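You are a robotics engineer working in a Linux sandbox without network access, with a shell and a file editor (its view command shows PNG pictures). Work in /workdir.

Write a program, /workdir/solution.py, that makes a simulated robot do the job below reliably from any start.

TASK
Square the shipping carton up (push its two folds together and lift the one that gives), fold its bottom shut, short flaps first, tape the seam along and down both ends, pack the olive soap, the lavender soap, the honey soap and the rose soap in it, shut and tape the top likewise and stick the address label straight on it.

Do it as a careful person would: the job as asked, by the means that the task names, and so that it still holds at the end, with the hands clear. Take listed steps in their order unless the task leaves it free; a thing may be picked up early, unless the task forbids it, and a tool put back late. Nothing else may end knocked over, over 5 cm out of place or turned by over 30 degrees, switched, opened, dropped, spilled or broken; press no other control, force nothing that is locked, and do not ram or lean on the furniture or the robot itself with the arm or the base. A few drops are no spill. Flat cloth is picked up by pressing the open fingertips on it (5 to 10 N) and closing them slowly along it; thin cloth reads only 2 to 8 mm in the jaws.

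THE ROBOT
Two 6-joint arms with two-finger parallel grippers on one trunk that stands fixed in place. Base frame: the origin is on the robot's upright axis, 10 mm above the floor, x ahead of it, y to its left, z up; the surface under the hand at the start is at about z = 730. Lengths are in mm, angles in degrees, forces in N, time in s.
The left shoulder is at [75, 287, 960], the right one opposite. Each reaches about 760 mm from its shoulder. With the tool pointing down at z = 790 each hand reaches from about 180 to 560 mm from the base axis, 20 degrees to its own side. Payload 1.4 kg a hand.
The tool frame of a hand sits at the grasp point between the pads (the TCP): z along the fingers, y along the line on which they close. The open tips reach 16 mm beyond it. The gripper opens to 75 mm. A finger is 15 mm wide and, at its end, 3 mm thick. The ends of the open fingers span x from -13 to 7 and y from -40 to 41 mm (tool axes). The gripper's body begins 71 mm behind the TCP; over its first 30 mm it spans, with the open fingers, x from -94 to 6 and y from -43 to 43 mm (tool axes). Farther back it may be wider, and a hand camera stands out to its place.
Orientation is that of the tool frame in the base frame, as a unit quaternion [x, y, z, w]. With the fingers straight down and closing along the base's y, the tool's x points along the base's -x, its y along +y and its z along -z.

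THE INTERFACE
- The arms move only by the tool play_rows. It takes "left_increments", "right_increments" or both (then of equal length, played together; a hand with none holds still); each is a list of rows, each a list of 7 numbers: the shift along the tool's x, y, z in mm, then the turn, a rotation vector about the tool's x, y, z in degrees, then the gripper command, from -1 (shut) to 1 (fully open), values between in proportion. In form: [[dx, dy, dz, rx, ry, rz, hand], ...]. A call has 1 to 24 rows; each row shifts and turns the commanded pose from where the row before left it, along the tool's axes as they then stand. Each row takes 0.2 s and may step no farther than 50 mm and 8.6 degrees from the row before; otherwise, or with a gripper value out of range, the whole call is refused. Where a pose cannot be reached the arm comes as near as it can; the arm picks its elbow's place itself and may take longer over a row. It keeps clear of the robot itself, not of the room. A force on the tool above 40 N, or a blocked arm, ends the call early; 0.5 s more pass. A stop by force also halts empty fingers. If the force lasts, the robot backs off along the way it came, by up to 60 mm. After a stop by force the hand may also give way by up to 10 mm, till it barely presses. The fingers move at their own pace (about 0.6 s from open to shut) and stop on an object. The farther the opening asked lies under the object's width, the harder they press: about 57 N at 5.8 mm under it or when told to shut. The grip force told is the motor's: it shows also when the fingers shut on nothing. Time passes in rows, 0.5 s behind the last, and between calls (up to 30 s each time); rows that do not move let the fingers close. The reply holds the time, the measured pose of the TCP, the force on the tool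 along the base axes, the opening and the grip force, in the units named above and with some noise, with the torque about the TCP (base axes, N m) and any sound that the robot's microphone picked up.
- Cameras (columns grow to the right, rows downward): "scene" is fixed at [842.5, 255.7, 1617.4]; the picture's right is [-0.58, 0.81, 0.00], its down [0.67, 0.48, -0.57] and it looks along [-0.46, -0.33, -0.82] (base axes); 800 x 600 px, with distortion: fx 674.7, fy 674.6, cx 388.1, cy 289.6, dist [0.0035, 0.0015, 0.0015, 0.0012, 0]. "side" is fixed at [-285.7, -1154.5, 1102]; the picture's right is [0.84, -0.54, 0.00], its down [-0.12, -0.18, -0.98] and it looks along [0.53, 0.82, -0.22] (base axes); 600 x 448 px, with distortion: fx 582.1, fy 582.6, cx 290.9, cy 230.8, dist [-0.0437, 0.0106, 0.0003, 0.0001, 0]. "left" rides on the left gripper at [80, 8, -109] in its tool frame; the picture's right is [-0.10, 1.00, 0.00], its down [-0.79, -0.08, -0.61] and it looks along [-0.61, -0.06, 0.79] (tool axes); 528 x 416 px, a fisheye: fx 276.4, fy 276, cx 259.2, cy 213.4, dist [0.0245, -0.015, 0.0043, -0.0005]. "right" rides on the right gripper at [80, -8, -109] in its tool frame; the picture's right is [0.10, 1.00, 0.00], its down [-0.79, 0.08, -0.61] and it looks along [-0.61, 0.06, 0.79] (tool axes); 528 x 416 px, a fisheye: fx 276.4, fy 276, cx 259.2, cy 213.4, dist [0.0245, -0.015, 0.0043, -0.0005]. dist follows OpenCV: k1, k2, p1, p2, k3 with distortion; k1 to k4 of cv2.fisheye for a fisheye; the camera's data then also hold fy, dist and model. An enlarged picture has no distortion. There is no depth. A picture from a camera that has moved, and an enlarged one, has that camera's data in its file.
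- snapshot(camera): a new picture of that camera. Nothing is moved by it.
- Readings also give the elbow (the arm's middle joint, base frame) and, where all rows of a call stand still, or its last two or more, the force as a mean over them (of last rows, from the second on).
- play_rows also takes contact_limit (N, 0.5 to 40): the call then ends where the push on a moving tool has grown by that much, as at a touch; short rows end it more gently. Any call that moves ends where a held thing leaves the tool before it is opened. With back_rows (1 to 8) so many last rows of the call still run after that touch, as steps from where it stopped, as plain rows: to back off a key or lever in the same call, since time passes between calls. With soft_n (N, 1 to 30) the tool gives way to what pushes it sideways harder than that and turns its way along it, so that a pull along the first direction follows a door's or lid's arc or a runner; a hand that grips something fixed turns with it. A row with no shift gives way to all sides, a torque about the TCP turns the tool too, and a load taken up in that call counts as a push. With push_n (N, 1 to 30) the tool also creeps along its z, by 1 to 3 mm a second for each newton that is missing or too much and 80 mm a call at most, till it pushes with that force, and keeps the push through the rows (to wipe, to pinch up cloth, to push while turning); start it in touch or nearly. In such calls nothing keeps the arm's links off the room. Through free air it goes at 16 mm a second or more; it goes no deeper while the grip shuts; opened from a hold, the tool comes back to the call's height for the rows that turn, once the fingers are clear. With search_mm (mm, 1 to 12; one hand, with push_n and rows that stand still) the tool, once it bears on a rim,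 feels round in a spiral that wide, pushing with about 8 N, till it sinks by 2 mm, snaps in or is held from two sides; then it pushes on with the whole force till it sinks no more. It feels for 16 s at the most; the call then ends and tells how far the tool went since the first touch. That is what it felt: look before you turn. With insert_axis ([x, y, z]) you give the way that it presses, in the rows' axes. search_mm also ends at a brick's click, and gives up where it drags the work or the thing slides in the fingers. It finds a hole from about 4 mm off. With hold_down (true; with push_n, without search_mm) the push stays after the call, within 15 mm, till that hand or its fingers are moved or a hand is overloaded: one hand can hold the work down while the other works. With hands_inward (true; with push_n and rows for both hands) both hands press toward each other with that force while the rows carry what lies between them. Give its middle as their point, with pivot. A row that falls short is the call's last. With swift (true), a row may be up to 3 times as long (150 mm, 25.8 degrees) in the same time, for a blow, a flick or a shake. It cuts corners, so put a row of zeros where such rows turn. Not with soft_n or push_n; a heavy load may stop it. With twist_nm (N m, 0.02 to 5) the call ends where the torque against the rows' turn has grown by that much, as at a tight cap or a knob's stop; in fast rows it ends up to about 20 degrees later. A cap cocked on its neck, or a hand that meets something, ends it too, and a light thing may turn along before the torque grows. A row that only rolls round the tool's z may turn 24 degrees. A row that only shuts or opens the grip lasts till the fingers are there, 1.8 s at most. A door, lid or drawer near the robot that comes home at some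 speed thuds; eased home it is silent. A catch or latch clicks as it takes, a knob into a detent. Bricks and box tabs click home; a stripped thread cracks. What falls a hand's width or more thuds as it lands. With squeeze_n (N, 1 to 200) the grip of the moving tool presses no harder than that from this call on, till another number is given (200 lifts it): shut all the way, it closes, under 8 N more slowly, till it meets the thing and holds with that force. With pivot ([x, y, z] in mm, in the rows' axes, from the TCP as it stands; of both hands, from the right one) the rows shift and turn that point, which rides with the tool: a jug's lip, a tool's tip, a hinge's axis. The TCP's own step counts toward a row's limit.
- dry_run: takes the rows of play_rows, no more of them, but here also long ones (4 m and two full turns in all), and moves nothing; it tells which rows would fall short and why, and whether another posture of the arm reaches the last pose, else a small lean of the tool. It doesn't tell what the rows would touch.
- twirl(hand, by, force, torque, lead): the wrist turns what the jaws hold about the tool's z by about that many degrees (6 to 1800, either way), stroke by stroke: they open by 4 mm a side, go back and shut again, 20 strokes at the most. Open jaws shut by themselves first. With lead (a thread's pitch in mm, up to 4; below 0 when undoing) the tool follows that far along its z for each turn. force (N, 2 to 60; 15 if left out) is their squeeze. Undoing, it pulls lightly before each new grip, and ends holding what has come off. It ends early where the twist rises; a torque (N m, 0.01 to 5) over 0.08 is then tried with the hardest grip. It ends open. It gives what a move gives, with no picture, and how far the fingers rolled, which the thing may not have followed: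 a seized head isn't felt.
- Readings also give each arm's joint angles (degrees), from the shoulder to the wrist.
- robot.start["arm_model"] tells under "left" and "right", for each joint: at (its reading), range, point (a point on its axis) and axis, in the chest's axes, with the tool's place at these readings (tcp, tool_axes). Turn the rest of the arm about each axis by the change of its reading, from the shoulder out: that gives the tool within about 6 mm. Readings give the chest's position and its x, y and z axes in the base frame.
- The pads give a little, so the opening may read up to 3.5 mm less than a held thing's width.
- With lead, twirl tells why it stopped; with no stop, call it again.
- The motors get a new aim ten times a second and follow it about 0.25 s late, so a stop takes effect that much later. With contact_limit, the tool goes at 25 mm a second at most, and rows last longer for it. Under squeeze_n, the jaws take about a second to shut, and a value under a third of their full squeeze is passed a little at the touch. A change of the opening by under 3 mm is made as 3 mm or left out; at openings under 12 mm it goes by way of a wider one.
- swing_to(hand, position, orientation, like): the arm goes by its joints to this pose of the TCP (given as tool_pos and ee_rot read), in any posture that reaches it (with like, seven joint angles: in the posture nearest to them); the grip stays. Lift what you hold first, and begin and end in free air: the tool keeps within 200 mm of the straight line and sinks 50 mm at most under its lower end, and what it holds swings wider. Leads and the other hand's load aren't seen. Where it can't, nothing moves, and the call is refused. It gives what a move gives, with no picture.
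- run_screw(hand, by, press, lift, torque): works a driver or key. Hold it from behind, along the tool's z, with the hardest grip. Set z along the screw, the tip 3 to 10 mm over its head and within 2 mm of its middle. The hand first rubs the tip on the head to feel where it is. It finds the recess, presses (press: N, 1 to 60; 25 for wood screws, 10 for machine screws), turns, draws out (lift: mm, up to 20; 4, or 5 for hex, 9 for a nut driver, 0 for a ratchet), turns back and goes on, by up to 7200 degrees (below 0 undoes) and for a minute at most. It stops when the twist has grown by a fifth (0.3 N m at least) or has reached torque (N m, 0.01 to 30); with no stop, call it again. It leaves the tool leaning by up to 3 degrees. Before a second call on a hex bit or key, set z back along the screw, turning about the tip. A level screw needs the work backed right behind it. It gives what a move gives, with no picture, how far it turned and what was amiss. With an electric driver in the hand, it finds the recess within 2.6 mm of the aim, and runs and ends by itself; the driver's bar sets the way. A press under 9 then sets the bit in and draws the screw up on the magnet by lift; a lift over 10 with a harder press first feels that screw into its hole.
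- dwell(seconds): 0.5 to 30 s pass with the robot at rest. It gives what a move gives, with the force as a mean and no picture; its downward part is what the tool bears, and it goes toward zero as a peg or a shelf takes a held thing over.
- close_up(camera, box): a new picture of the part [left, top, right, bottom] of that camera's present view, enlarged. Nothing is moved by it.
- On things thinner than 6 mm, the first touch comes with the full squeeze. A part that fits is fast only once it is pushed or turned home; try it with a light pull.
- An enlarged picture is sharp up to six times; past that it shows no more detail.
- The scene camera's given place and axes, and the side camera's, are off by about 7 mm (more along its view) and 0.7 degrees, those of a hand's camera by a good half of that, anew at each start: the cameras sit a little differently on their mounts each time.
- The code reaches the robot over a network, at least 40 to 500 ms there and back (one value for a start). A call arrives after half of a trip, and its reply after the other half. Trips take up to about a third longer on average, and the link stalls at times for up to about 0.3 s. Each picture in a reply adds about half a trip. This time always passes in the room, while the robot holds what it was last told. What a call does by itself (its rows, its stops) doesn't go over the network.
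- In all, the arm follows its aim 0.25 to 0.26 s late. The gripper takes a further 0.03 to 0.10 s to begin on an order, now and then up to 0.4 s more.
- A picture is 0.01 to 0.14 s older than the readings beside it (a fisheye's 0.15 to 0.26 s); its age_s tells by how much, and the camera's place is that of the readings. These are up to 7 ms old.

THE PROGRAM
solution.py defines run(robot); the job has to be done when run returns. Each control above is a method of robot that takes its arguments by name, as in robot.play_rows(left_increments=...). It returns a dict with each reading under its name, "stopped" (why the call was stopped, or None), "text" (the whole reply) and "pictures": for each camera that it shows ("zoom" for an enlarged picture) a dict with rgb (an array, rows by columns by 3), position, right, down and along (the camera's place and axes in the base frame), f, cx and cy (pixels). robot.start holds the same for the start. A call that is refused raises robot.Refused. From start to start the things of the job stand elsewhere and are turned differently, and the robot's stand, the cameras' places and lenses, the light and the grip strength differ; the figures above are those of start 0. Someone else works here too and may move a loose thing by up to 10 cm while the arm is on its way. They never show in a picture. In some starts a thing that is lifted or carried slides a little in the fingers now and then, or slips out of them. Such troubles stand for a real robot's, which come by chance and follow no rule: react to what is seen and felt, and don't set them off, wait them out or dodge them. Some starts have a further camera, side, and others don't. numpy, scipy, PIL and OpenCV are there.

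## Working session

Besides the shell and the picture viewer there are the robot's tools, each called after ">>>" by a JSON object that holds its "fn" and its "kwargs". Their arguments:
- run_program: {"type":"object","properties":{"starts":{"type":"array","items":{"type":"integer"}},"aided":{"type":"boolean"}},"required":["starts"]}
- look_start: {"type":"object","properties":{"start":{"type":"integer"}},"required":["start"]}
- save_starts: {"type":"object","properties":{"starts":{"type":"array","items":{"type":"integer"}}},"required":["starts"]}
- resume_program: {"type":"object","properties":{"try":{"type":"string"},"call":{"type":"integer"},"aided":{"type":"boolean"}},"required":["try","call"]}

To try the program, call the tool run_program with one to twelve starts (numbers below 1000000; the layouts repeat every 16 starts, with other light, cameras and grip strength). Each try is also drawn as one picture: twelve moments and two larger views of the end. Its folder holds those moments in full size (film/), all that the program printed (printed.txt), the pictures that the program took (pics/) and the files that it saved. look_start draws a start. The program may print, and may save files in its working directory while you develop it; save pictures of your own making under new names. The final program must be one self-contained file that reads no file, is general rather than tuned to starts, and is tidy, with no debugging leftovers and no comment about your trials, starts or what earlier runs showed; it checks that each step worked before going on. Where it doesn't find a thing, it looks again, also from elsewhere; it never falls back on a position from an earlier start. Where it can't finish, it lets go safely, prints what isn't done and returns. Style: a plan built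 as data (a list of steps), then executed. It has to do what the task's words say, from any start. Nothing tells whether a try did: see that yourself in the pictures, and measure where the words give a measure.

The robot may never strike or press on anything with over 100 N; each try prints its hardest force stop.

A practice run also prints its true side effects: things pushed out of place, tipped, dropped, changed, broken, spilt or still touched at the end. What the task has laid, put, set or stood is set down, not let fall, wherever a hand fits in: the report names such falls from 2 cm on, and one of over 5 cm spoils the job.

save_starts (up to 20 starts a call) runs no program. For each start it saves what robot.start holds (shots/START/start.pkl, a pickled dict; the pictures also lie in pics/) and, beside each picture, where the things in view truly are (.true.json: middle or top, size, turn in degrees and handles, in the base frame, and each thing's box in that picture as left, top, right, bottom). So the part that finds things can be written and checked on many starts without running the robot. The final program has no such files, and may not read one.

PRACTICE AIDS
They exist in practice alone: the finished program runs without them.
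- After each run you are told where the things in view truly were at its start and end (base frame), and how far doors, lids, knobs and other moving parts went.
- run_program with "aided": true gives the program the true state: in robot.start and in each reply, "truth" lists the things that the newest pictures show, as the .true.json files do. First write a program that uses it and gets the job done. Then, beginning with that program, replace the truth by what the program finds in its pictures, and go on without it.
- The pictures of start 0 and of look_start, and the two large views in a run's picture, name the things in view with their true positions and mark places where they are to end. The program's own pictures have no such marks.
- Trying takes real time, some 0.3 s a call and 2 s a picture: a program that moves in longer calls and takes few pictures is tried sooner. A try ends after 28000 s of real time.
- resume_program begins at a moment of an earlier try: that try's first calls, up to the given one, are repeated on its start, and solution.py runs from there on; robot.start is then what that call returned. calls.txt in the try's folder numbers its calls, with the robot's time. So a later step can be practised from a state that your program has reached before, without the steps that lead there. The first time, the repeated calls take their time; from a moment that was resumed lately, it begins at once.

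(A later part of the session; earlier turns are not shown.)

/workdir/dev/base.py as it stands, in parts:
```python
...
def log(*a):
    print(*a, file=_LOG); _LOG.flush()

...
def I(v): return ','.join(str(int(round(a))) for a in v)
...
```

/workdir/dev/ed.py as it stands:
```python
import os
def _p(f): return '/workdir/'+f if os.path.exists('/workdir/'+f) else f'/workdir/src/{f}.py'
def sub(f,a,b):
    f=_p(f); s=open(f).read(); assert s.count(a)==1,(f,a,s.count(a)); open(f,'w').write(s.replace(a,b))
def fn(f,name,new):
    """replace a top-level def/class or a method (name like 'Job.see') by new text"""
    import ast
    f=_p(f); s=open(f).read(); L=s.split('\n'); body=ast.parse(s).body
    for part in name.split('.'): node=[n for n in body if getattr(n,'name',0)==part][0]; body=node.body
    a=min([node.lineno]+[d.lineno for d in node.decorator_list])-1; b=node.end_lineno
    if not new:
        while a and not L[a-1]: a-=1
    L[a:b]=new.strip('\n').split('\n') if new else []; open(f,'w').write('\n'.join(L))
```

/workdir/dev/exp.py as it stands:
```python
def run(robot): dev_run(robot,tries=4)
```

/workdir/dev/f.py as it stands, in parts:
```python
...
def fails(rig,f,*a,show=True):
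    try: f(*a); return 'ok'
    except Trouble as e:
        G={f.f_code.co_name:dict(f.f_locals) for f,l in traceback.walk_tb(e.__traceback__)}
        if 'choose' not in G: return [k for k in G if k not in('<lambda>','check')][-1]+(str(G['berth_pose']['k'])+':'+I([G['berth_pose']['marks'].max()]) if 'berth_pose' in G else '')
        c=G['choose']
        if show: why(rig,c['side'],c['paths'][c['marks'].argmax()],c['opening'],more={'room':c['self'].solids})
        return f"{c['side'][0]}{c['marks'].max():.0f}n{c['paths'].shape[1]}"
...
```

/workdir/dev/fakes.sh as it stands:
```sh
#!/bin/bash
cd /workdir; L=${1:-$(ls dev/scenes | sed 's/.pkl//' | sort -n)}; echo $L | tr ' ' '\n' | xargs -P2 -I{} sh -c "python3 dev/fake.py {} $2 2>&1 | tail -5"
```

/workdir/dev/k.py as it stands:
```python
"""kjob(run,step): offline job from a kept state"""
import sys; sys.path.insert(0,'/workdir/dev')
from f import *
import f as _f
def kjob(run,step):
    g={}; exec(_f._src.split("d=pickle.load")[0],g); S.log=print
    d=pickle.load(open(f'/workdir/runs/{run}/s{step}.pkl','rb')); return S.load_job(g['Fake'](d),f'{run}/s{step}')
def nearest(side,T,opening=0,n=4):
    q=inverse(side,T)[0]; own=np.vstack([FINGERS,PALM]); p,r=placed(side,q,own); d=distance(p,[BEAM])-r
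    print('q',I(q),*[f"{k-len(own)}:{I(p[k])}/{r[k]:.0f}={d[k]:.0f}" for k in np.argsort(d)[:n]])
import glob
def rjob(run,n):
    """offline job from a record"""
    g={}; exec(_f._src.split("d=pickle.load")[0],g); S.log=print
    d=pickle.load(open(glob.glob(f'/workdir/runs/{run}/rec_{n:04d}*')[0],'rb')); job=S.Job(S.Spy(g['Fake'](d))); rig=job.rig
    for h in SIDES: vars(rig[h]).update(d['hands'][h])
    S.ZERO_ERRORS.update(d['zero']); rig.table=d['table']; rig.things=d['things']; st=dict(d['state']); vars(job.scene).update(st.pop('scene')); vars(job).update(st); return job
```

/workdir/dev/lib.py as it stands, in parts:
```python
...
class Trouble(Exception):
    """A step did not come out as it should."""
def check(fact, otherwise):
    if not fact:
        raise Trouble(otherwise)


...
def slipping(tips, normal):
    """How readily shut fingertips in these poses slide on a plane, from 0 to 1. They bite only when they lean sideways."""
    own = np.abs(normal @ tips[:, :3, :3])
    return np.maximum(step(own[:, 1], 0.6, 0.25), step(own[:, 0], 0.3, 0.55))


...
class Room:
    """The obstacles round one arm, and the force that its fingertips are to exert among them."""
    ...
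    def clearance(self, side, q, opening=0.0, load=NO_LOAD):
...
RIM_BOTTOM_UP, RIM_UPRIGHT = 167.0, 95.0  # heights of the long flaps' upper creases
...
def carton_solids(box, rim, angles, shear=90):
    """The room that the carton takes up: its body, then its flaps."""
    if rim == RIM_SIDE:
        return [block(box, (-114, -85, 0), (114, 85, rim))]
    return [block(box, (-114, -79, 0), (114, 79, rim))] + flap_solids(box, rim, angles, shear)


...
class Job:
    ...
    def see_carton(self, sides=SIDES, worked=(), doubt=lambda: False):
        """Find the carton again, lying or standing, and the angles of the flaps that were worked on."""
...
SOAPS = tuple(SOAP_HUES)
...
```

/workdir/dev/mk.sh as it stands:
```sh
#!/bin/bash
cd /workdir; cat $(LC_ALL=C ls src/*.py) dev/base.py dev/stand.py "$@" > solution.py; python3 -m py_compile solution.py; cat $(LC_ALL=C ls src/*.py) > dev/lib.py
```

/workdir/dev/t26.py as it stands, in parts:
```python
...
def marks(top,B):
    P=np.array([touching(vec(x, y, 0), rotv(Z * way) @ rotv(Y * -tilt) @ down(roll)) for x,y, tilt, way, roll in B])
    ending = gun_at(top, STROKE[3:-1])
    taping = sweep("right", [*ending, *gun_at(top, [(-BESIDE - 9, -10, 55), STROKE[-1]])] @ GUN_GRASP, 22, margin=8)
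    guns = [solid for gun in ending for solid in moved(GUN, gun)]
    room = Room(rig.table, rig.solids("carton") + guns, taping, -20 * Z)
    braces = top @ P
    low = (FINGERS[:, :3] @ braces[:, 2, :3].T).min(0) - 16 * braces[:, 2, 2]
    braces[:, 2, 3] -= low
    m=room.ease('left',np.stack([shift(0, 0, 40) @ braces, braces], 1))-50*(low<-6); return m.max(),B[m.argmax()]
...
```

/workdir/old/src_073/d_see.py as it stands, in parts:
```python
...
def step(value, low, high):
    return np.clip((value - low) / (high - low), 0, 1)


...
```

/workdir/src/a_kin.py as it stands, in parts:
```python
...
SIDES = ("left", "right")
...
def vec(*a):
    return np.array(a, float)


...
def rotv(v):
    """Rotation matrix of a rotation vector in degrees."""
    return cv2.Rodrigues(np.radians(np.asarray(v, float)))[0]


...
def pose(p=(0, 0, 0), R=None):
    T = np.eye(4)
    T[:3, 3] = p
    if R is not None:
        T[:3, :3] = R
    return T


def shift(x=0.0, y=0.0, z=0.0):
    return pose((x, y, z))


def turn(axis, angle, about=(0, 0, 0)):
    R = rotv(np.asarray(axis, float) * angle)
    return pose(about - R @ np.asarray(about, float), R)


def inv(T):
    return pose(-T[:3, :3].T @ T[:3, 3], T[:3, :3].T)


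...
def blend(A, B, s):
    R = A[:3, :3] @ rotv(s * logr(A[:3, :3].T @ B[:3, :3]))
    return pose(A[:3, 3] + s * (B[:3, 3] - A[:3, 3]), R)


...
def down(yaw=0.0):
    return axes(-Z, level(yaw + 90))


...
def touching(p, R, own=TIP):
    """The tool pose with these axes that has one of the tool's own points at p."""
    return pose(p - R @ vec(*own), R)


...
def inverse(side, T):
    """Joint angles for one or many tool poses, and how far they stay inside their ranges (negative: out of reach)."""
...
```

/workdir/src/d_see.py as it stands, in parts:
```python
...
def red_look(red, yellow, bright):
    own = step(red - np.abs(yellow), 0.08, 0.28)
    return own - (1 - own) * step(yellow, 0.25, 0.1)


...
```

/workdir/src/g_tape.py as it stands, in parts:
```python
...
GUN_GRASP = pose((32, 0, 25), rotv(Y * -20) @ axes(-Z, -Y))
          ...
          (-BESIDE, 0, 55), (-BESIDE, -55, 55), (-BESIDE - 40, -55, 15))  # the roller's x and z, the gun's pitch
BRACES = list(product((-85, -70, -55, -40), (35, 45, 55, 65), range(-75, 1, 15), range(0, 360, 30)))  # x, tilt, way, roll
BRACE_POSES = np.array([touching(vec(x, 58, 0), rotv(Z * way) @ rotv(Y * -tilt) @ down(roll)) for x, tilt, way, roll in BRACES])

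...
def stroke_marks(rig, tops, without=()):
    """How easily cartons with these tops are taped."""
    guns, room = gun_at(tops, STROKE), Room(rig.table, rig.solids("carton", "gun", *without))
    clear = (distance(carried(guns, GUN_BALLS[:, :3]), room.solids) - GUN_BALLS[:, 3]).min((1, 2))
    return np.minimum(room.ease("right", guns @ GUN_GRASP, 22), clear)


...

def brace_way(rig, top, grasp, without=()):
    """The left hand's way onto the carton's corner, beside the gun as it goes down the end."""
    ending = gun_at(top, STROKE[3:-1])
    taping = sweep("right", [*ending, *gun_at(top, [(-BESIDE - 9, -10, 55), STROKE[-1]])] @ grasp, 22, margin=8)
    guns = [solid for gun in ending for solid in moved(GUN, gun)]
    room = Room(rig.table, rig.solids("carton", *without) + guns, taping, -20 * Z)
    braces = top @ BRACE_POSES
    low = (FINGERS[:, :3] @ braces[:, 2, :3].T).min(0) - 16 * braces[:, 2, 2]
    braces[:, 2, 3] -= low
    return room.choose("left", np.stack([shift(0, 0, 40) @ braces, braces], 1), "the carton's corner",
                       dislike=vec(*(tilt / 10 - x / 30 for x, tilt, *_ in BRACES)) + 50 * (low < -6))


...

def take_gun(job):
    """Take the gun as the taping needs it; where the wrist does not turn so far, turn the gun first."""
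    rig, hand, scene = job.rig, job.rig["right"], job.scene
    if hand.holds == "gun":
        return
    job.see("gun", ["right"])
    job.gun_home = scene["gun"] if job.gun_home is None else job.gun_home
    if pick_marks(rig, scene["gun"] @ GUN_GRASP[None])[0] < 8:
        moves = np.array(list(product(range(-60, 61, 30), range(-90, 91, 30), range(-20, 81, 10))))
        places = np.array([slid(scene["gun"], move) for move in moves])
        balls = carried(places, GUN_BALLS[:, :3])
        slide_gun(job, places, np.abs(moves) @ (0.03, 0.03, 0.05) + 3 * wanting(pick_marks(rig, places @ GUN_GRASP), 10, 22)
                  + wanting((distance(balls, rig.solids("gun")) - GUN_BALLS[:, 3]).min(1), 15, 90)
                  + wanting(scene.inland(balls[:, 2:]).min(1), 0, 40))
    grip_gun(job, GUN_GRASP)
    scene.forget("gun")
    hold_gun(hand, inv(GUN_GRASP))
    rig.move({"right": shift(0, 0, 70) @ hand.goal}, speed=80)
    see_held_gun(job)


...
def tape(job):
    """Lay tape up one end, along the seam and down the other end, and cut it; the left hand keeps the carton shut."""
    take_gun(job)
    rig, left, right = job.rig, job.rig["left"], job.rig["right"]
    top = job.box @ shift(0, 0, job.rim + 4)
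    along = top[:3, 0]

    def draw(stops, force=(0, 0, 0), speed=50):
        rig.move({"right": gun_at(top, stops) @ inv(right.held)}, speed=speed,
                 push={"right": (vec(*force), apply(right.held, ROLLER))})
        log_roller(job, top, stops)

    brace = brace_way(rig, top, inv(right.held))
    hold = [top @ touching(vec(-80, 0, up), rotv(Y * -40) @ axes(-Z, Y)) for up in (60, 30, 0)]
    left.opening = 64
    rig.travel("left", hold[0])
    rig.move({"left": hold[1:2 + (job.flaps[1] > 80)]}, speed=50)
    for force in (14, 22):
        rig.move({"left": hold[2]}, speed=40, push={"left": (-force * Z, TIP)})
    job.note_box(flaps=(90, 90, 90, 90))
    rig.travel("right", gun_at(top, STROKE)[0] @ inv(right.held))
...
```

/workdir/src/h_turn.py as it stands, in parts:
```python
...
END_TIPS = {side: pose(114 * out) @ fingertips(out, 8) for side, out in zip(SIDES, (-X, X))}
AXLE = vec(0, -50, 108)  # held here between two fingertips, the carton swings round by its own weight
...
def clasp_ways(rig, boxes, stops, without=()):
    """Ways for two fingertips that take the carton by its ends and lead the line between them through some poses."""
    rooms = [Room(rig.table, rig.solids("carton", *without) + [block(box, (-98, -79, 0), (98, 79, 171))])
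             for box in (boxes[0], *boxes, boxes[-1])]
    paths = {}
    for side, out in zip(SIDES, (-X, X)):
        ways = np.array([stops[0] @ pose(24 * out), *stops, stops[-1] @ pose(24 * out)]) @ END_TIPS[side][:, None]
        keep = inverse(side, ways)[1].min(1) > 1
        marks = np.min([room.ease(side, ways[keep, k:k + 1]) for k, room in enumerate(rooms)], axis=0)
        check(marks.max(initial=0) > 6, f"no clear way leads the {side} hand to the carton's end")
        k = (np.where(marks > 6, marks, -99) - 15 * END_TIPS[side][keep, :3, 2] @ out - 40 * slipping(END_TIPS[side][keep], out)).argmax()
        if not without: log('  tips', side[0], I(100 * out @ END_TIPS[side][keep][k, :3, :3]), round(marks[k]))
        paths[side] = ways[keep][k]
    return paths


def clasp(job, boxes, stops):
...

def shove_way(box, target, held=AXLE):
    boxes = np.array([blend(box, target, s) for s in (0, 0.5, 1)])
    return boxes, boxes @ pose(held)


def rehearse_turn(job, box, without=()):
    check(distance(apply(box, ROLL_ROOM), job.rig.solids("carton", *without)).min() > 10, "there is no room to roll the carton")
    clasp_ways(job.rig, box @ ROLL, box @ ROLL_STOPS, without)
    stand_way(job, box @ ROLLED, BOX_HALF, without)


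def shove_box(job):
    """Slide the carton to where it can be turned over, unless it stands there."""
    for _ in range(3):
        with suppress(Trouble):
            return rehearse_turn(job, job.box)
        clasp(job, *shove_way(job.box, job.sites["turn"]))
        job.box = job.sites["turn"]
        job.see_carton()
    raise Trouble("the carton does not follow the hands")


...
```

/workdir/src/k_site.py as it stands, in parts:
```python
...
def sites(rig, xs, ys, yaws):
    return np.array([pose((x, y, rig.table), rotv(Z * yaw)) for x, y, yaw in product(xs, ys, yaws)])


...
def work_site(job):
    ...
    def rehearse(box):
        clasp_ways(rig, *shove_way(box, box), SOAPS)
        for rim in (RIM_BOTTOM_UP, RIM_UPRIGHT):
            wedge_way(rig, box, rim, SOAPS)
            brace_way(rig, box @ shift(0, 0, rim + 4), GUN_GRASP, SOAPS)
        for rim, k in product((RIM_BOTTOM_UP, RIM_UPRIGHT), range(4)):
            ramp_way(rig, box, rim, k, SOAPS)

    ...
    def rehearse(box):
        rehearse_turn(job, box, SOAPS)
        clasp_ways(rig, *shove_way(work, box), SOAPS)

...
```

View /workdir/dev/m.png

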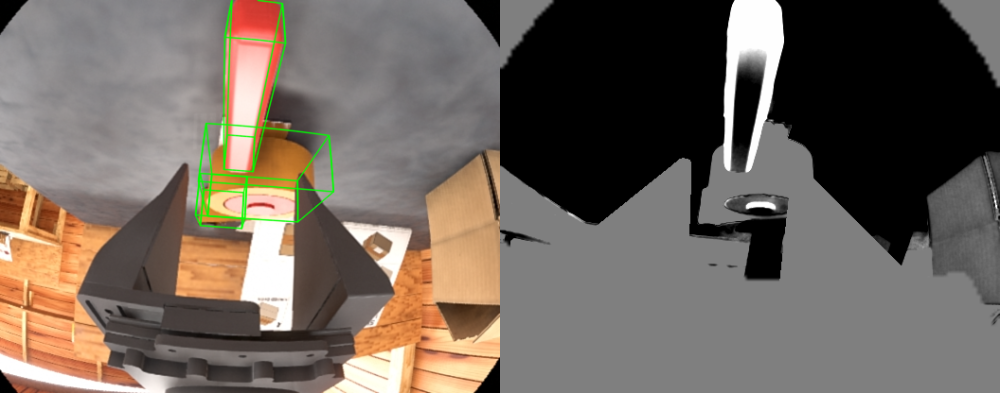

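```bash
cd /workdir; python3 - <<'E'
import sys; sys.path.insert(0,'dev')
from ed import *
sub('src/d_see.py','''    return own - (1 - own) * step(yellow, 0.25, 0.1)''','''    return own - (1 - own) * step(yellow, 0.25, 0.1) * step(bright, 0.65, 0.35)''')
sub('src/g_tape.py','''BRACES = list(product((-85, -70, -55, -40), (35, 45, 55, 65), range(-75, 1, 15), range(0, 360, 30)))  # x, tilt, way, roll
BRACE_POSES = np.array([touching(vec(x, 58, 0), rotv(Z * way) @ rotv(Y * -tilt) @ down(roll)) for x, tilt, way, roll in BRACES])''',
'''BRACES = list(product((-97, -85, -70, -55), (58, 65), (35, 45, 55, 65), range(-75, -14, 15), range(-60, 121, 30)))
BRACE_POSES = np.array([touching(vec(x, y, 0), rotv(Z * way) @ rotv(Y * -tilt) @ down(roll)) for x, y, tilt, way, roll in BRACES])''')
sub('src/g_tape.py','def brace_way(rig, top, grasp, without=()):','def brace_way(rig, top, without=()):')
sub('src/g_tape.py','STROKE[-1]])] @ grasp, 22, margin=8)','STROKE[-1]])] @ GUN_GRASP, 22, margin=8)')
sub('src/g_tape.py','''dislike=vec(*(tilt / 10 - x / 30 for x, tilt, *_ in BRACES)) + 50 * (low < -6))
''','''dislike=vec(*((tilt + 3 * y) / 10 - x / 20 for x, y, tilt, *_ in BRACES)) + 50 * (low < -6))


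def rehearse_tape(rig, box, rim, without=()):
    top = box @ shift(0, 0, rim + 4)
    check(stroke_marks(rig, top[None], without)[0] > (1 if without else -6), "there is no room to draw the tape gun along")
    brace_way(rig, top, without)
''')
sub('src/g_tape.py','''    take_gun(job)
    rig, left, right = job.rig, job.rig["left"], job.rig["right"]
''','''    rig, left, right = job.rig, job.rig["left"], job.rig["right"]
    shove_box(job, "work", lambda: rehearse_tape(rig, job.box, job.rim))
    take_gun(job)
''')
sub('src/g_tape.py','brace = brace_way(rig, top, inv(right.held))','brace = brace_way(rig, top)')
fn('src/h_turn.py','shove_box','''def shove_box(job, site, rehearse):
    """Slide the carton to a site, unless a rehearsal goes through where it stands."""
    for _ in range(3):
        with suppress(Trouble):
            return rehearse()
        clasp(job, *shove_way(job.box, job.sites[site], job.rim))
        job.box = job.sites[site]
        job.see_carton()
    raise Trouble("the carton does not follow the hands")
''')
fn('src/h_turn.py','shove_way','''def shove_way(box, target, rim=RIM_BOTTOM_UP):
    boxes = np.array([blend(box, target, s) for s in (0, 0.5, 1)])
    return boxes, boxes @ pose(np.minimum(AXLE, rim - 22))
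''')
sub('src/h_turn.py','    shove_box(job)\n','    shove_box(job, "turn", lambda: rehearse_turn(job, job.box))\n')
sub('src/h_turn.py','''        k = (np.where(marks > 6, marks, -99) - 15 * END_TIPS[side][keep, :3, 2] @ out - 40 * slipping(END_TIPS[side][keep], out)).argmax()
        if not without: log('  tips', side[0], I(100 * out @ END_TIPS[side][keep][k, :3, :3]), round(marks[k]))
        paths[side] = ways[keep][k]''','''        tips = END_TIPS[side][keep]
        paths[side] = ways[keep][(np.where(marks > 6, marks, -99) - 15 * tips[:, :3, 2] @ out - 40 * slipping(tips, out)).argmax()]''')
sub('src/k_site.py','''            brace_way(rig, box @ shift(0, 0, rim + 4), GUN_GRASP, SOAPS)''','''            rehearse_tape(rig, box @ turn(Z, -3 * (rim == RIM_BOTTOM_UP)), rim, SOAPS)  # folding turns the empty carton a little''')
E
dev/mk.sh dev/exp.py; cat > dev/t27.py <<'E'
import sys; sys.path.insert(0,'/workdir/dev')
from k import *
for run in sys.argv[1:]:
  for st in (11,23):
    try: job=kjob(run,st)
    except FileNotFoundError: continue
    rig=job.rig; r=fails(rig,rehearse_tape,rig,job.box,job.rim,show=False); 
    try:
        P=clasp_ways(rig,*shove_way(job.box,job.sites['work'],job.rim)); fl=carton_solids(job.box,job.rim,job.flaps)[1:]
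        c=[round(Room(0,fl).clearance(s,inverse(s,P[s][1])[0])) for s in SIDES]
    except Trouble as e: c=e
    print(run[-2:],st,r,round(stroke_marks(rig,(job.box@shift(0,0,job.rim+4))[None])[0]),c,end=' | ')
E
python3 dev/t27.py $(cd runs; ls -d 068_* 073_*)
```

```text
64 11 ok 23 [33, 33] | 65 11 ok 9 [33, 33] | 65 23 ok -2 [12, 13] | 67 11 ok 9 [33, 39] | 67 23 ok -2 [12, 13] | 68 11 ok 23 [33, 20] | 69 11 l-0n2 22 [33, 39] | 70 11 ok 21 [33, 33] | 71 11 ok 22 [33, 20] | 71 23 ok 6 [15, 13] | 72 11 ok 23 [33, 33] | 72 23 ok 1 [15, 12] | 73 11 ok 17 [33, 20] | 74 11 ok 21 [33, 33] | 74 23 ok 3 [15, 12] | 76 11 ok 21 [33, 33] | 76 23 ok 12 [15, 13] | 77 11 ok 19 [33, 33] | 77 23 ok -1 [12, 14] | 80 11 ok 21 [33, 33] | 82 11 ok 22 [33, 33] | 82 23 ok 19 no clear way leads the right hand to the carton's end | 84 11 ok 23 [33, 26] | 84 23 ok 21 [12, 13] | 85 11 ok 23 [33, 33] | 85 23 ok 12 [12, 13] | 86 11 ok 16 [33, 39] | 89 11 ok 20 [33, 26] | 91 11 l-0n2 21 [33, 33] | 92 11 ok 22 [33, 26] | 92 23 ok 15 [15, 13] | 94 11 l-0n2 16 [33, 33] | 95 11 ok 23 [33, 26] | 
```

```bash
cd /workdir; sed -n 34,52p dev/stand.py; echo "def run(robot): dev_run(robot,tries=4,resume=[('073_start91',11),('073_start80',12)])" > dev/exp.py; dev/mk.sh dev/exp.py; grep "^#12" runs/073_start80/log.txt; (SHOW=FAIL dev/fakes.sh > dev/fakes.out 2>&1 &)
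```

```text
def keep_job(job,name): keep(job.rig,name,state=state_of(job))
def load_job(robot,path):
    rig,spy,d=load(robot,path); z=dict(ZERO_ERRORS); job=Job(spy); ZERO_ERRORS.update(z); job.rig=job.scene.rig=rig; st=dict(d['state']); vars(job.scene).update(st.pop('scene')); vars(job).update(st); return job
def dev_run(robot,first=0,last=99,path=None,tries=1,resume=()):
    if robot.start['time_s']>1:
        def miss(p): d=pickle.load(open(f'/workdir/runs/{p[0]}/s{p[1]}.pkl','rb')); return sum(np.linalg.norm(d['hands'][h]['read'][:3,3]-robot.start[h+'_tool_pos']) for h in SIDES)
        path,first=min(resume,key=miss)
    global TRIES; TRIES=tries
    job=JOB[0]=load_job(robot,f'{path}/s{first}') if path else Job(Spy(robot))
    for k,(what,do,*args) in list(enumerate(PLAN))[first:last]:
        if k>first: keep_job(job,f's{k}')
        log(f'#{k} [{job.rig.robot.n}] {job.rig.reply["time_s"]:.0f}s',what)
        if not carry_out(job,what,do,*args): log('GAVE UP'); return
    if k+1==len(PLAN): let_go(job); DEV(job,'done',(),None,400)
    keep_job(job,f's{k+1}'); log(f'#{k+1} [{job.rig.robot.n}] end')
def DEV_MISHAP(job,e):
    log(f'TROUBLE [{job.rig.robot.n}]',str(e)[:110] if isinstance(e,Trouble) else traceback.format_exc()[-900:],'@'+'>'.join(f'{x.name}' for x in traceback.extract_tb(e.__traceback__)[1:-1])); DEV(job,'fail')
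def log_lift(job,lift,angle):
    if OFFLINE or angle>35: return
#12 [325] 568s roll the carton onto its side
```

>>> {"fn": "resume_program", "kwargs": {"try": "073_start91", "call": 229, "aided": true}}

```text
start 91: the program ran to its end; ended at 1382 s after 447 calls; force stops 0; side effects: none; picture: runs/077_start91/film.png
truly, at the start (base frame, mm): shipping carton middle [442.0, -265.0, 747.0], turned -53.0 degrees; olive soap middle [426.0, -40.0, 761.0], turned 149.0 degrees; shipping carton inside top [411.0, -289.0, 823.0], turned -53.0 degrees; lavender soap middle [389.0, 200.0, 761.0], turned -176.0 degrees; honey soap middle [569.0, 176.0, 761.0], turned 146.0 degrees; rose soap middle [340.0, 56.0, 761.0], turned -107.0 degrees; address label middle [612.0, 9.0, 820.0], turned -130.0 degrees; shipping carton left bottom flap middle [357.0, -285.0, 753.0], turned to 0.0 degrees (shut 90.0, open 0.0); shipping carton left wall middle [421.0, -237.0, 753.0], turned to 2.0 degrees (shut 90.0, open 0.0); shipping carton front bottom flap middle [375.0, -315.0, 747.0], turned to 0.0 degrees (shut 90.0, open 0.0); shipping carton left top flap middle [485.0, -189.0, 753.0], turned to 0.0 degrees (shut 90.0, open 0.0); shipping carton front top flap middle [509.0, -214.0, 747.0], turned to 0.0 degrees (shut 90.0, open 0.0); shipping carton back bottom flap middle [466.0, -435.0, 756.0], turned to 0.0 degrees (shut 90.0, open 0.0); shipping carton back wall middle [533.0, -384.0, 756.0], turned to 178.0 degrees (shut 90.0, open 0.0); shipping carton back top flap middle [600.0, -334.0, 756.0], turned to 0.0 degrees (shut 90.0, open 0.0); shipping carton right bottom flap middle [490.0, -461.0, 749.0], turned to -0.0 degrees (shut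 90.0, open 0.0)
truly, at the end (base frame, mm): shipping carton middle [546.0, -81.0, 792.0], turned -54.0 degrees; olive soap middle [528.0, -160.0, 769.0], turned -55.0 degrees; shipping carton inside top [484.0, -125.0, 753.0], turned -54.0 degrees; lavender soap middle [463.0, -74.0, 769.0], turned 124.0 degrees; honey soap middle [530.0, -155.0, 802.0], turned 125.0 degrees; rose soap middle [468.0, -72.0, 802.0], turned 127.0 degrees; address label middle [438.0, -128.0, 840.0], turned -144.0 degrees; shipping carton back top flap middle [452.0, -148.0, 838.0], turned to 90.2 degrees (shut 90.0, open 0.0); shipping carton back wall middle [421.0, -170.0, 792.0], turned to 90.1 degrees (shut 90.0, open 0.0); shipping carton right top flap middle [527.0, -185.0, 834.0], turned to 89.9 degrees (shut 90.0, open 0.0); shipping carton left top flap middle [441.0, -66.0, 834.0], turned to 89.9 degrees (shut 90.0, open 0.0); shipping carton front top flap middle [515.0, -103.0, 838.0], turned to 90.2 degrees (shut 90.0, open 0.0); shipping carton back bottom flap middle [452.0, -148.0, 747.0], turned to 90.0 degrees (shut 90.0, open 0.0); shipping carton right wall middle [549.0, -216.0, 792.0], turned to 89.9 degrees (shut 90.0, open 0.0); shipping carton left wall middle [419.0, -35.0, 792.0], turned to 89.9 degrees (shut 90.0, open 0.0); shipping carton right bottom flap middle [527.0, -185.0, 750.0], turned to 89.7 degrees (shut 90.0, open 0.0)
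truly, parts that move: shipping carton left bottom flap turns from 90 (shut) to 0 (open) degrees: 0 at the start, 0 to 115.7 on the way, 89.7 at the end; shipping carton left wall turns from 90 (shut) to 0 (open) degrees: 2 at the start, 2 to 135 on the way, 89.9 at the end; shipping carton front bottom flap turns from 90 (shut) to 0 (open) degrees: 0 at the start, -1.9 to 90.3 on the way, 90 at the end; shipping carton left top flap turns from 90 (shut) to 0 (open) degrees: 0 at the start, 0 to 101 on the way, 89.9 at the end; shipping carton front top flap turns from 90 (shut) to 0 (open) degrees: 0 at the start, -0.9 to 90.3 on the way, 90.2 at the end; shipping carton back bottom flap turns from 90 (shut) to 0 (open) degrees: 0 at the start, -3.5 to 90.3 on the way, 90 at the end; shipping carton back wall turns from 90 (shut) to 0 (open) degrees: 178 at the start, 45 to 178 on the way, 90.1 at the end; shipping carton back top flap turns from 90 (shut) to 0 (open) degrees: 0 at the start, -1.9 to 90.3 on the way, 90.2 at the end
```

```bash
cd /workdir; grep -n "TROUBLE\|clasp\|^#1[123]\|^#2[5-7]" -A1 runs/077_start91/log.txt | cut -c1-150; tail -12 runs/077_start91/log.txt | cut -c1-150; cat dev/fakes.out
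```

```text
1:#11 [229] 480s tape the bottom
2:[235] clasp |l 376,-54,867 e-21,14,-34 8d F-6,9,-3 M7,1,-9 w0.0 |r 517,-254,866 e14,-10,2 4d F5,-8,1 M-3,-2,-15 w0.0
3-  [242] carton r 492,-122,-53 d 3,0,-1 a 88,54,88,50 true 87,51,87,52 sh 87/90 q 80/3
--
22:#12 [302] 628s roll the carton onto its side
23:[310] clasp |l 370,-5,864 e-6,12,-19 5d F-4,14,2 M8,-2,3 w0.0 |r 409,-246,864 e24,-22,-11 11d F3,-12,2 M-21,-3,-10 w0.0
24-  [317] carton l 442,-117,-77 d 3,2,1 a 90,90,90,90 true 90,90,90,90 sh 87/90 q 87/1
25:[323] clasp |l 459,13,886 e-5,9,-11 3d F-8,13,1 M14,-4,-6 w0.0 |r 499,-229,890 e18,-23,-12 9d F0,-12,-1 M1,-3,-10 w0.0
26-  [330] carton l 458,-114,-76 d 0,-1,2 a 90,90,90,90 true 90,90,90,? sh 90/90 q 84/4
--
29:#13 [336] 704s stand the carton on its bottom
30-[344] pinched |l 443,-95,947 e-1,0,2 1d F-2,2,1 M18,3,3 w2.5
--
100:#25 [629] 1277s stick the label on
101-  [632] label r d 2,1,0 q 100/0
--
106:#26 [655] 1332s smooth the label down
107-  stuck -25,-41,0 0.97
--
109:#27 [676] end
  [620] carton r 493,-121,-53 d -3,1,0 a 90,90,90,90 true 90,90,90,90 sh 90/90 q 89/1
#24 [628] 1275s put the tape gun back
#25 [629] 1277s stick the label on
  [632] label r d 2,1,0 q 100/0
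  label left [ 0 -1 15] 0 22
  label left [ 0 -1 15] 0 22
[637] shut |l 591,38,827 e2,-3,2 1d F-2,1,2 M-7,1,-1 w0.2
  label slip -6,-2,0,20 19 0.68 0.0
#26 [655] 1332s smooth the label down
  stuck -25,-41,0 0.97
  stuck -26,-41,0 0.95
#27 [676] end
L0 robot 937s cpu 38s 
L1 robot 1002s cpu 53s 
L2 robot 922s cpu 36s 
L3 robot 951s cpu 36s 
L4 robot 894s cpu 38s 
                     ~~~~~~~~~^^^^^^^^^^^^^^^^^^^^^^
  File "/workdir/solution.py", line 2154, in shove_way
    return boxes, boxes @ pose(np.minimum(AXLE, rim - 22))
                                                ~~~~^~~~
TypeError: unsupported operand type(s) for -: 'tuple' and 'int'
L6 robot 986s cpu 39s 
L7 robot 954s cpu 38s 
L8 robot 929s cpu 42s 
L9 robot 928s cpu 50s 
L10 robot 920s cpu 37s 
L11 robot 892s cpu 33s 
L12 robot 998s cpu 36s 
L13 robot 923s cpu 45s 
L14 robot 964s cpu 42s 
                     ~~~~~~~~~^^^^^^^^^^^^^^^^^^^^^^
  File "/workdir/solution.py", line 2154, in shove_way
    return boxes, boxes @ pose(np.minimum(AXLE, rim - 22))
                                                ~~~~^~~~
TypeError: unsupported operand type(s) for -: 'tuple' and 'int'
L49 robot 998s cpu 51s 
L50 robot 927s cpu 34s 
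L51 robot 948s cpu 37s 
                     ~~~~~~~~~^^^^^^^^^^^^^^^^^^^^^^
  File "/workdir/solution.py", line 2154, in shove_way
    return boxes, boxes @ pose(np.minimum(AXLE, rim - 22))
                                                ~~~~^~~~
TypeError: unsupported operand type(s) for -: 'tuple' and 'int'
L54 robot 977s cpu 51s 
L61 robot 1017s cpu 46s 
L62 robot 980s cpu 35s 
L64 robot 940s cpu 39s 
                     ~~~~~~~~~^^^^^^^^^^^^^^^^^^^^^^
  File "/workdir/solution.py", line 2154, in shove_way
    return boxes, boxes @ pose(np.minimum(AXLE, rim - 22))
                                                ~~~~^~~~
TypeError: unsupported operand type(s) for -: 'tuple' and 'int'
L67 robot 949s cpu 37s 
L65 robot 993s cpu 43s 
L68 robot 918s cpu 38s 
                     ~~~~~~~~~^^^^^^^^^^^^^^^^^^^^^^
  File "/workdir/solution.py", line 2154, in shove_way
    return boxes, boxes @ pose(np.minimum(AXLE, rim - 22))
                                                ~~~~^~~~
TypeError: unsupported operand type(s) for -: 'tuple' and 'int'
L70 robot 972s cpu 37s 
L71 robot 953s cpu 39s 
L72 robot 946s cpu 49s 
L73 robot 870s cpu 52s 
L76 robot 993s cpu 41s 
L74 robot 912s cpu 61s 
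L77 robot 968s cpu 50s 
L82 robot 923s cpu 37s 
L80 robot 931s cpu 88s 
L84 robot 930s cpu 42s 
                     ~~~~~~~~~^^^^^^^^^^^^^^^^^^^^^^
  File "/workdir/solution.py", line 2154, in shove_way
    return boxes, boxes @ pose(np.minimum(AXLE, rim - 22))
                                                ~~~~^~~~
TypeError: unsupported operand type(s) for -: 'tuple' and 'int'
L86 robot 977s cpu 55s 
L89 robot 923s cpu 51s 
L91 robot 917s cpu 39s 
L92 robot 983s cpu 43s 
L94 robot 997s cpu 49s 
                     ~~~~~~~~~^^^^^^^^^^^^^^^^^^^^^^
  File "/workdir/solution.py", line 2154, in shove_way
    return boxes, boxes @ pose(np.minimum(AXLE, rim - 22))
                                                ~~~~^~~~
TypeError: unsupported operand type(s) for -: 'tuple' and 'int'
```

View /workdir/runs/077_start91/film.png

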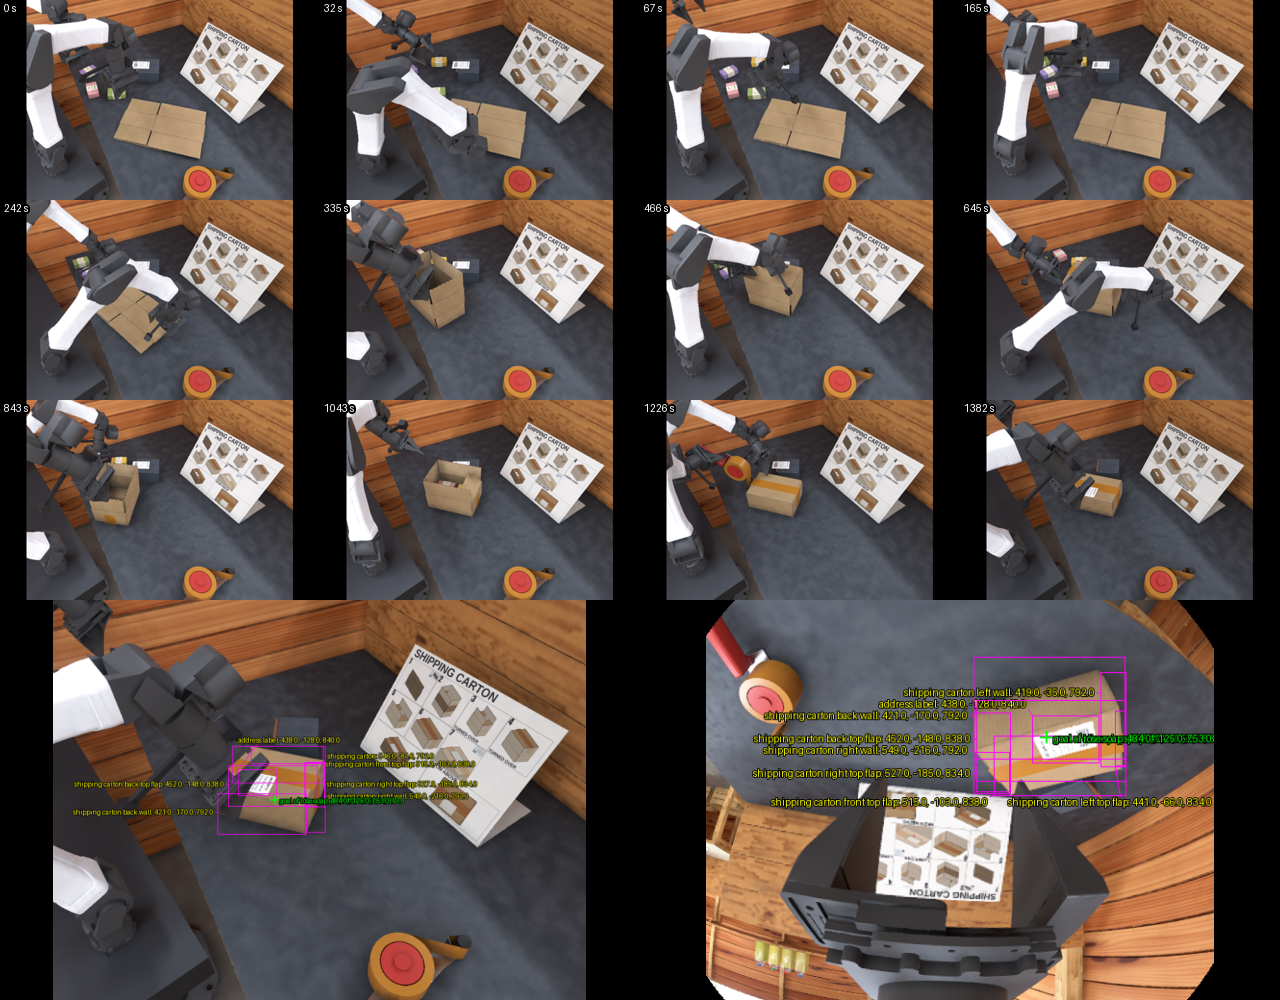

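```bash
cd /workdir; cat src/j_label.py
```

```text
# ---------------------------------------------------------------- the label

LABEL_TIP = vec(-28, 0, 0)  # where the fingertips hold it, from its middle
PINCHES = np.array(list(product(range(-45, 46, 15), (1, -1), (5, 15, 25, 35))))  # skew, way, dip
LABEL_BALLS = np.array([(x, y, 0, 18) for x in (-25, 0, 25) for y in (-15, 15)], float)
SHEET = block(HERE, (-45, -30, -0.5), (45, 30, 0.5))
DABBING = ON_TOP[::3]
DABS = [(x, y * (-1)**k) for k, x in enumerate((36, 12, -12, -36)) for y in (-20, 0, 20)]
LABEL_SPOTS = np.array([turn(Z, way) @ shift(x, y) for way, x, y in product((0, 180), (-25, 0), (-38, 38))])


def label_grasp(skew, way, dip):
    """The tool on the label's free end, one finger above and one below it."""
    return touching(LABEL_TIP, rotv(Z * skew) @ axes(X * cs(dip) - Z * sn(dip), way * Z))


def peel_ways(feeder):
    """For each pinch, the way to the label's free end and off the feeder with it."""
    stops = feeder @ np.array([shift(x, 0, 75 + z) for x, z in ((-50, 0), (0, 0), (-80, 8), (-90, 50))])
    return np.array([stops @ label_grasp(*pinch) for pinch in PINCHES])


def lay_ways(top):
    """For each pinch and spot, the way that lays the label on the carton, its far end first, and leaves it."""
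    stops = top @ LABEL_SPOTS[:, None] @ [shift(x, 0, z) for x, z in ((14, 80), (14, 42), (4, 24), (0, 4), (-30, 8), (-45, 50))]
    return np.array([stops @ label_grasp(skew, way, 32) for skew, way, _ in PINCHES])


def label_ways(job, box):
    """The hand that takes the label, its ways off the feeder and onto the carton, and where the label is to lie."""
    rig, top = job.rig, box @ shift(0, 0, job.rim + 4)
    peels, lays = peel_ways(job.scene["label"]), lay_ways(top)
    room = Room(rig.table, rig.solids("label", "carton") + carton_solids(box, job.rim, job.flaps))
    marks = np.array([np.minimum(room.ease(side, peels, 30)[:, None], Room(rig.table, rig.solids("carton"))
                                 .ease(side, np.concatenate(lays), 12).reshape(lays.shape[:2])) for side in SIDES])
    check(marks.max() > 8, "no hand has a clear way to the label")
    dislike = np.abs(PINCHES) @ (0.1, 0, 0.1)
    side, k, spot = np.unravel_index(np.where(marks < 8, -999, marks - dislike[:, None]).argmax(), marks.shape)
    if box is job.box: log('  label', SIDES[side], PINCHES[k], spot, round(marks[side, k, spot]))
    return SIDES[side], peels[k], lays[k, spot], top @ LABEL_SPOTS[spot]


def clear_feeder(job):
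    """Slide the shut carton aside where it blocks the way to the label."""
    rig, middle = job.rig, (0, 0, 60)
    job.see("label")
    with suppress(Trouble):
        label_ways(job, job.box)
        return
    boxes = sites(rig, range(340, 501, 20), range(-380, 121, 25), range(-100, -49, 10))
    feeder = [block(job.scene["label"], (-300, -60, 0), (0, 60, 75))]
    dislike = (wanting(np.min([space(rig, [blend(job.box, box, s) for box in boxes], BOX_BODY) for s in (0.5, 1)], axis=0), 12, 40)
               + wanting(job.scene.inland(carried(boxes, BOX_BODY)).min(1), 0, 30)
               + 2 * wanting(distance(carried(boxes, BOX_BODY), feeder).min(1), -30, 50)
               + np.linalg.norm((boxes - job.box)[:, :2] * (100, 100, 0, 1), axis=(1, 2)) / 40)

    def rehearse(box):
        label_ways(job, box)
        clasp_ways(rig, *shove_way(job.box, box, middle))

    site = first_workable(boxes, dislike, rehearse, "label the carton")
    clasp(job, *shove_way(job.box, site, middle))
    job.box = site
    job.see_carton()


def label_slip(job, side, seat):
    """See, by the other hand's camera, how far the label has slid and turned in the fingers."""
    flat, across = job.rig[side].pose @ seat, unit(np.cross(Z, seat[2, :3]))
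    droop, views = 4 - math.degrees(math.asin(seat[2, 2])), []

    def sheet(values):
        return apply(flat @ turn(across, values[3], LABEL_TIP) @ slid(pose(LABEL_TIP), values), corners(SHEET) - LABEL_TIP)

    for _ in range(3):
        view = job.watch([OTHER[side]], sheet((30, 0, 0, droop)), 66, 280, views, 0.5 * flat[:3, 0])
        views.append(view)
        values, shown, amiss = fit([view], [[evidence(view, paper_look)]], lambda v: [[sheet(v)]], (0, 0, 0, droop),
                                   (3, 3, 4, 5), stiffness=vec(3, 3, 20, 1))
        record(job, 'seat', [view], flat=flat, across=across, got=values)
        log('  label slip', I(values), round(droop), round(shown, 2), round(amiss, 2))
        if shown > 0.25 and amiss < 0.15:
            return slid(pose(LABEL_TIP), values) @ pose(-LABEL_TIP)
    view = job.watch([OTHER[side]], apply(job.scene["label"], corners(LABEL[0])), 68, 330)
    if settle([view], [([evidence(view, paper_look)], LABEL)], job.scene["label"])[1] > 0.6:
        job.rig[side].release()
        raise Trouble("the label has stayed on the feeder")
    return HERE


def dab_ways(spot, places):
    """A fingertip's poses over the label and at some places on it, for many attitudes of the hand."""
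    return spot @ np.array([shift(*places[0], 50)] + [shift(x, y) for x, y in places]) @ DABBING[:, None]


def pin_label(job, side, spot):
    """Hold the laid end of the label down; tells the pose from which the hand came."""
    rig = job.rig
    over, on = rig.room(side, "carton").choose(side, dab_ways(spot, [(28, 0)]), "the label", dislike=30 * DABBING[:, 2, 2])
    rig.grip({side: 0})
    rig.travel(side, over)
    rig.move({side: on}, speed=40)
    rig.move({side: on}, push={side: (-4 * Z, TIP)})
    return over


def peel_label(job):
    """Draw the label off the feeder; tells the hand, the label's pose in it, and its way and spot on the carton."""
    rig = job.rig
    clear_feeder(job)
    side, peel, lay, spot = label_ways(job, job.box)
    job.approach({side: peel}, 30)
    rig.move({side: peel[1]}, speed=50)
    rig.grip({side: 0})
    DEV(job, 'shut', [side], peel[1][:3, 3], 260)
    rig.move({side: peel[2:]}, speed=40)
    rig[side].take("label", inv(label_grasp(0, 1, 0)), 0, (0, 0, 0), LABEL_BALLS)
    return side, inv(peel[1]) @ job.scene["label"] @ shift(0, 0, 75), inv(spot) @ lay, inv(job.box) @ spot


def stick_label(job):
    """Lay the label on the carton and draw the fingers out from under it."""
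    rig = job.rig
    if job.label is not None:
        return
    if not any(rig[side].holds for side in SIDES):
        job.peeled = peel_label(job)
    side, seat, lay, spot = job.peeled
    spot, other = job.box @ spot, OTHER[side]
    lay = spot @ inv(label_slip(job, side, seat)) @ lay
    job.free(other, lay)
    rig.travel(side, lay[0])
    rig.move({side: lay[1:4]}, speed=40)
    rig[side].release()
    job.label, away = spot, {side: lay[5]}
    with suppress(Trouble):
        away[other] = pin_label(job, other, spot)
    DEV(job, 'laid', (), spot[:3, 3], 260)
    rig.grip({side: 12})
    rig.move({side: lay[4]}, speed=30)
    rig.ease_off(*SIDES)
    rig.move(away, speed=60)


def see_label(job):
    """Find the label on the carton."""
    view = job.watch(SIDES, apply(job.label, corners(SHEET)), 70, 280)
    job.label, shown, _ = settle([view], [([evidence(view, paper_look)], [SHEET])], job.label)
    record(job, 'stuck', [view]); log('  stuck', rel(job.box, job.label), round(shown, 2))
    check(shown > 0.6, "the label is not on the carton")


def smooth_label(job):
    rig = job.rig
    see_label(job)
    ways = dab_ways(job.label, DABS)
    side, k = job.either_hand(ways[:, (0, 1, -1)], "the label", 0, 30 * DABBING[:, 2, 2])
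    job.approach({side: ways[k]}, 0)
    rig.move({side: [shift(0, 0, up) @ T for T in ways[k, 1:] for up in (10, 0, 0, 0, 0, 10)]}, speed=120,
             push={side: (np.outer((0, 0, 4, 4, 0, 0) * len(DABS), -Z), TIP)})
    rig.move({side: shift(0, 0, 50) @ ways[k, -1]})
    see_label(job)
    check(abs(wrap(heading((inv(job.box) @ job.label)[:, 0]), 180)) < 8, "the label is not straight")
```

```bash
cd /workdir; python3 - <<'E'
import sys; sys.path.insert(0,'dev')
from ed import *
sub('src/h_turn.py','boxes @ pose(np.minimum(AXLE, rim - 22))','boxes @ pose(AXLE if rim == RIM_BOTTOM_UP else 60 * Z)')
sub('src/j_label.py','    rig, middle = job.rig, (0, 0, 60)\n','    rig = job.rig\n')
sub('src/j_label.py','shove_way(job.box, box, middle)','shove_way(job.box, box, job.rim)')
sub('src/j_label.py','shove_way(job.box, site, middle)','shove_way(job.box, site, job.rim)')
E
echo "def run(robot): dev_run(robot,tries=4)" > dev/exp.py; dev/mk.sh dev/exp.py; SHOW=FAIL dev/fakes.sh "5 15 53 63 69 85 95"
```

```text
L5 robot 1078s cpu 47s 
L15 robot 947s cpu 69s 
L53 robot 1087s cpu 48s 
L63 robot 938s cpu 65s 
L69 robot 1083s cpu 50s 
L85 robot 1086s cpu 47s 
L95 robot 938s cpu 60s 
```

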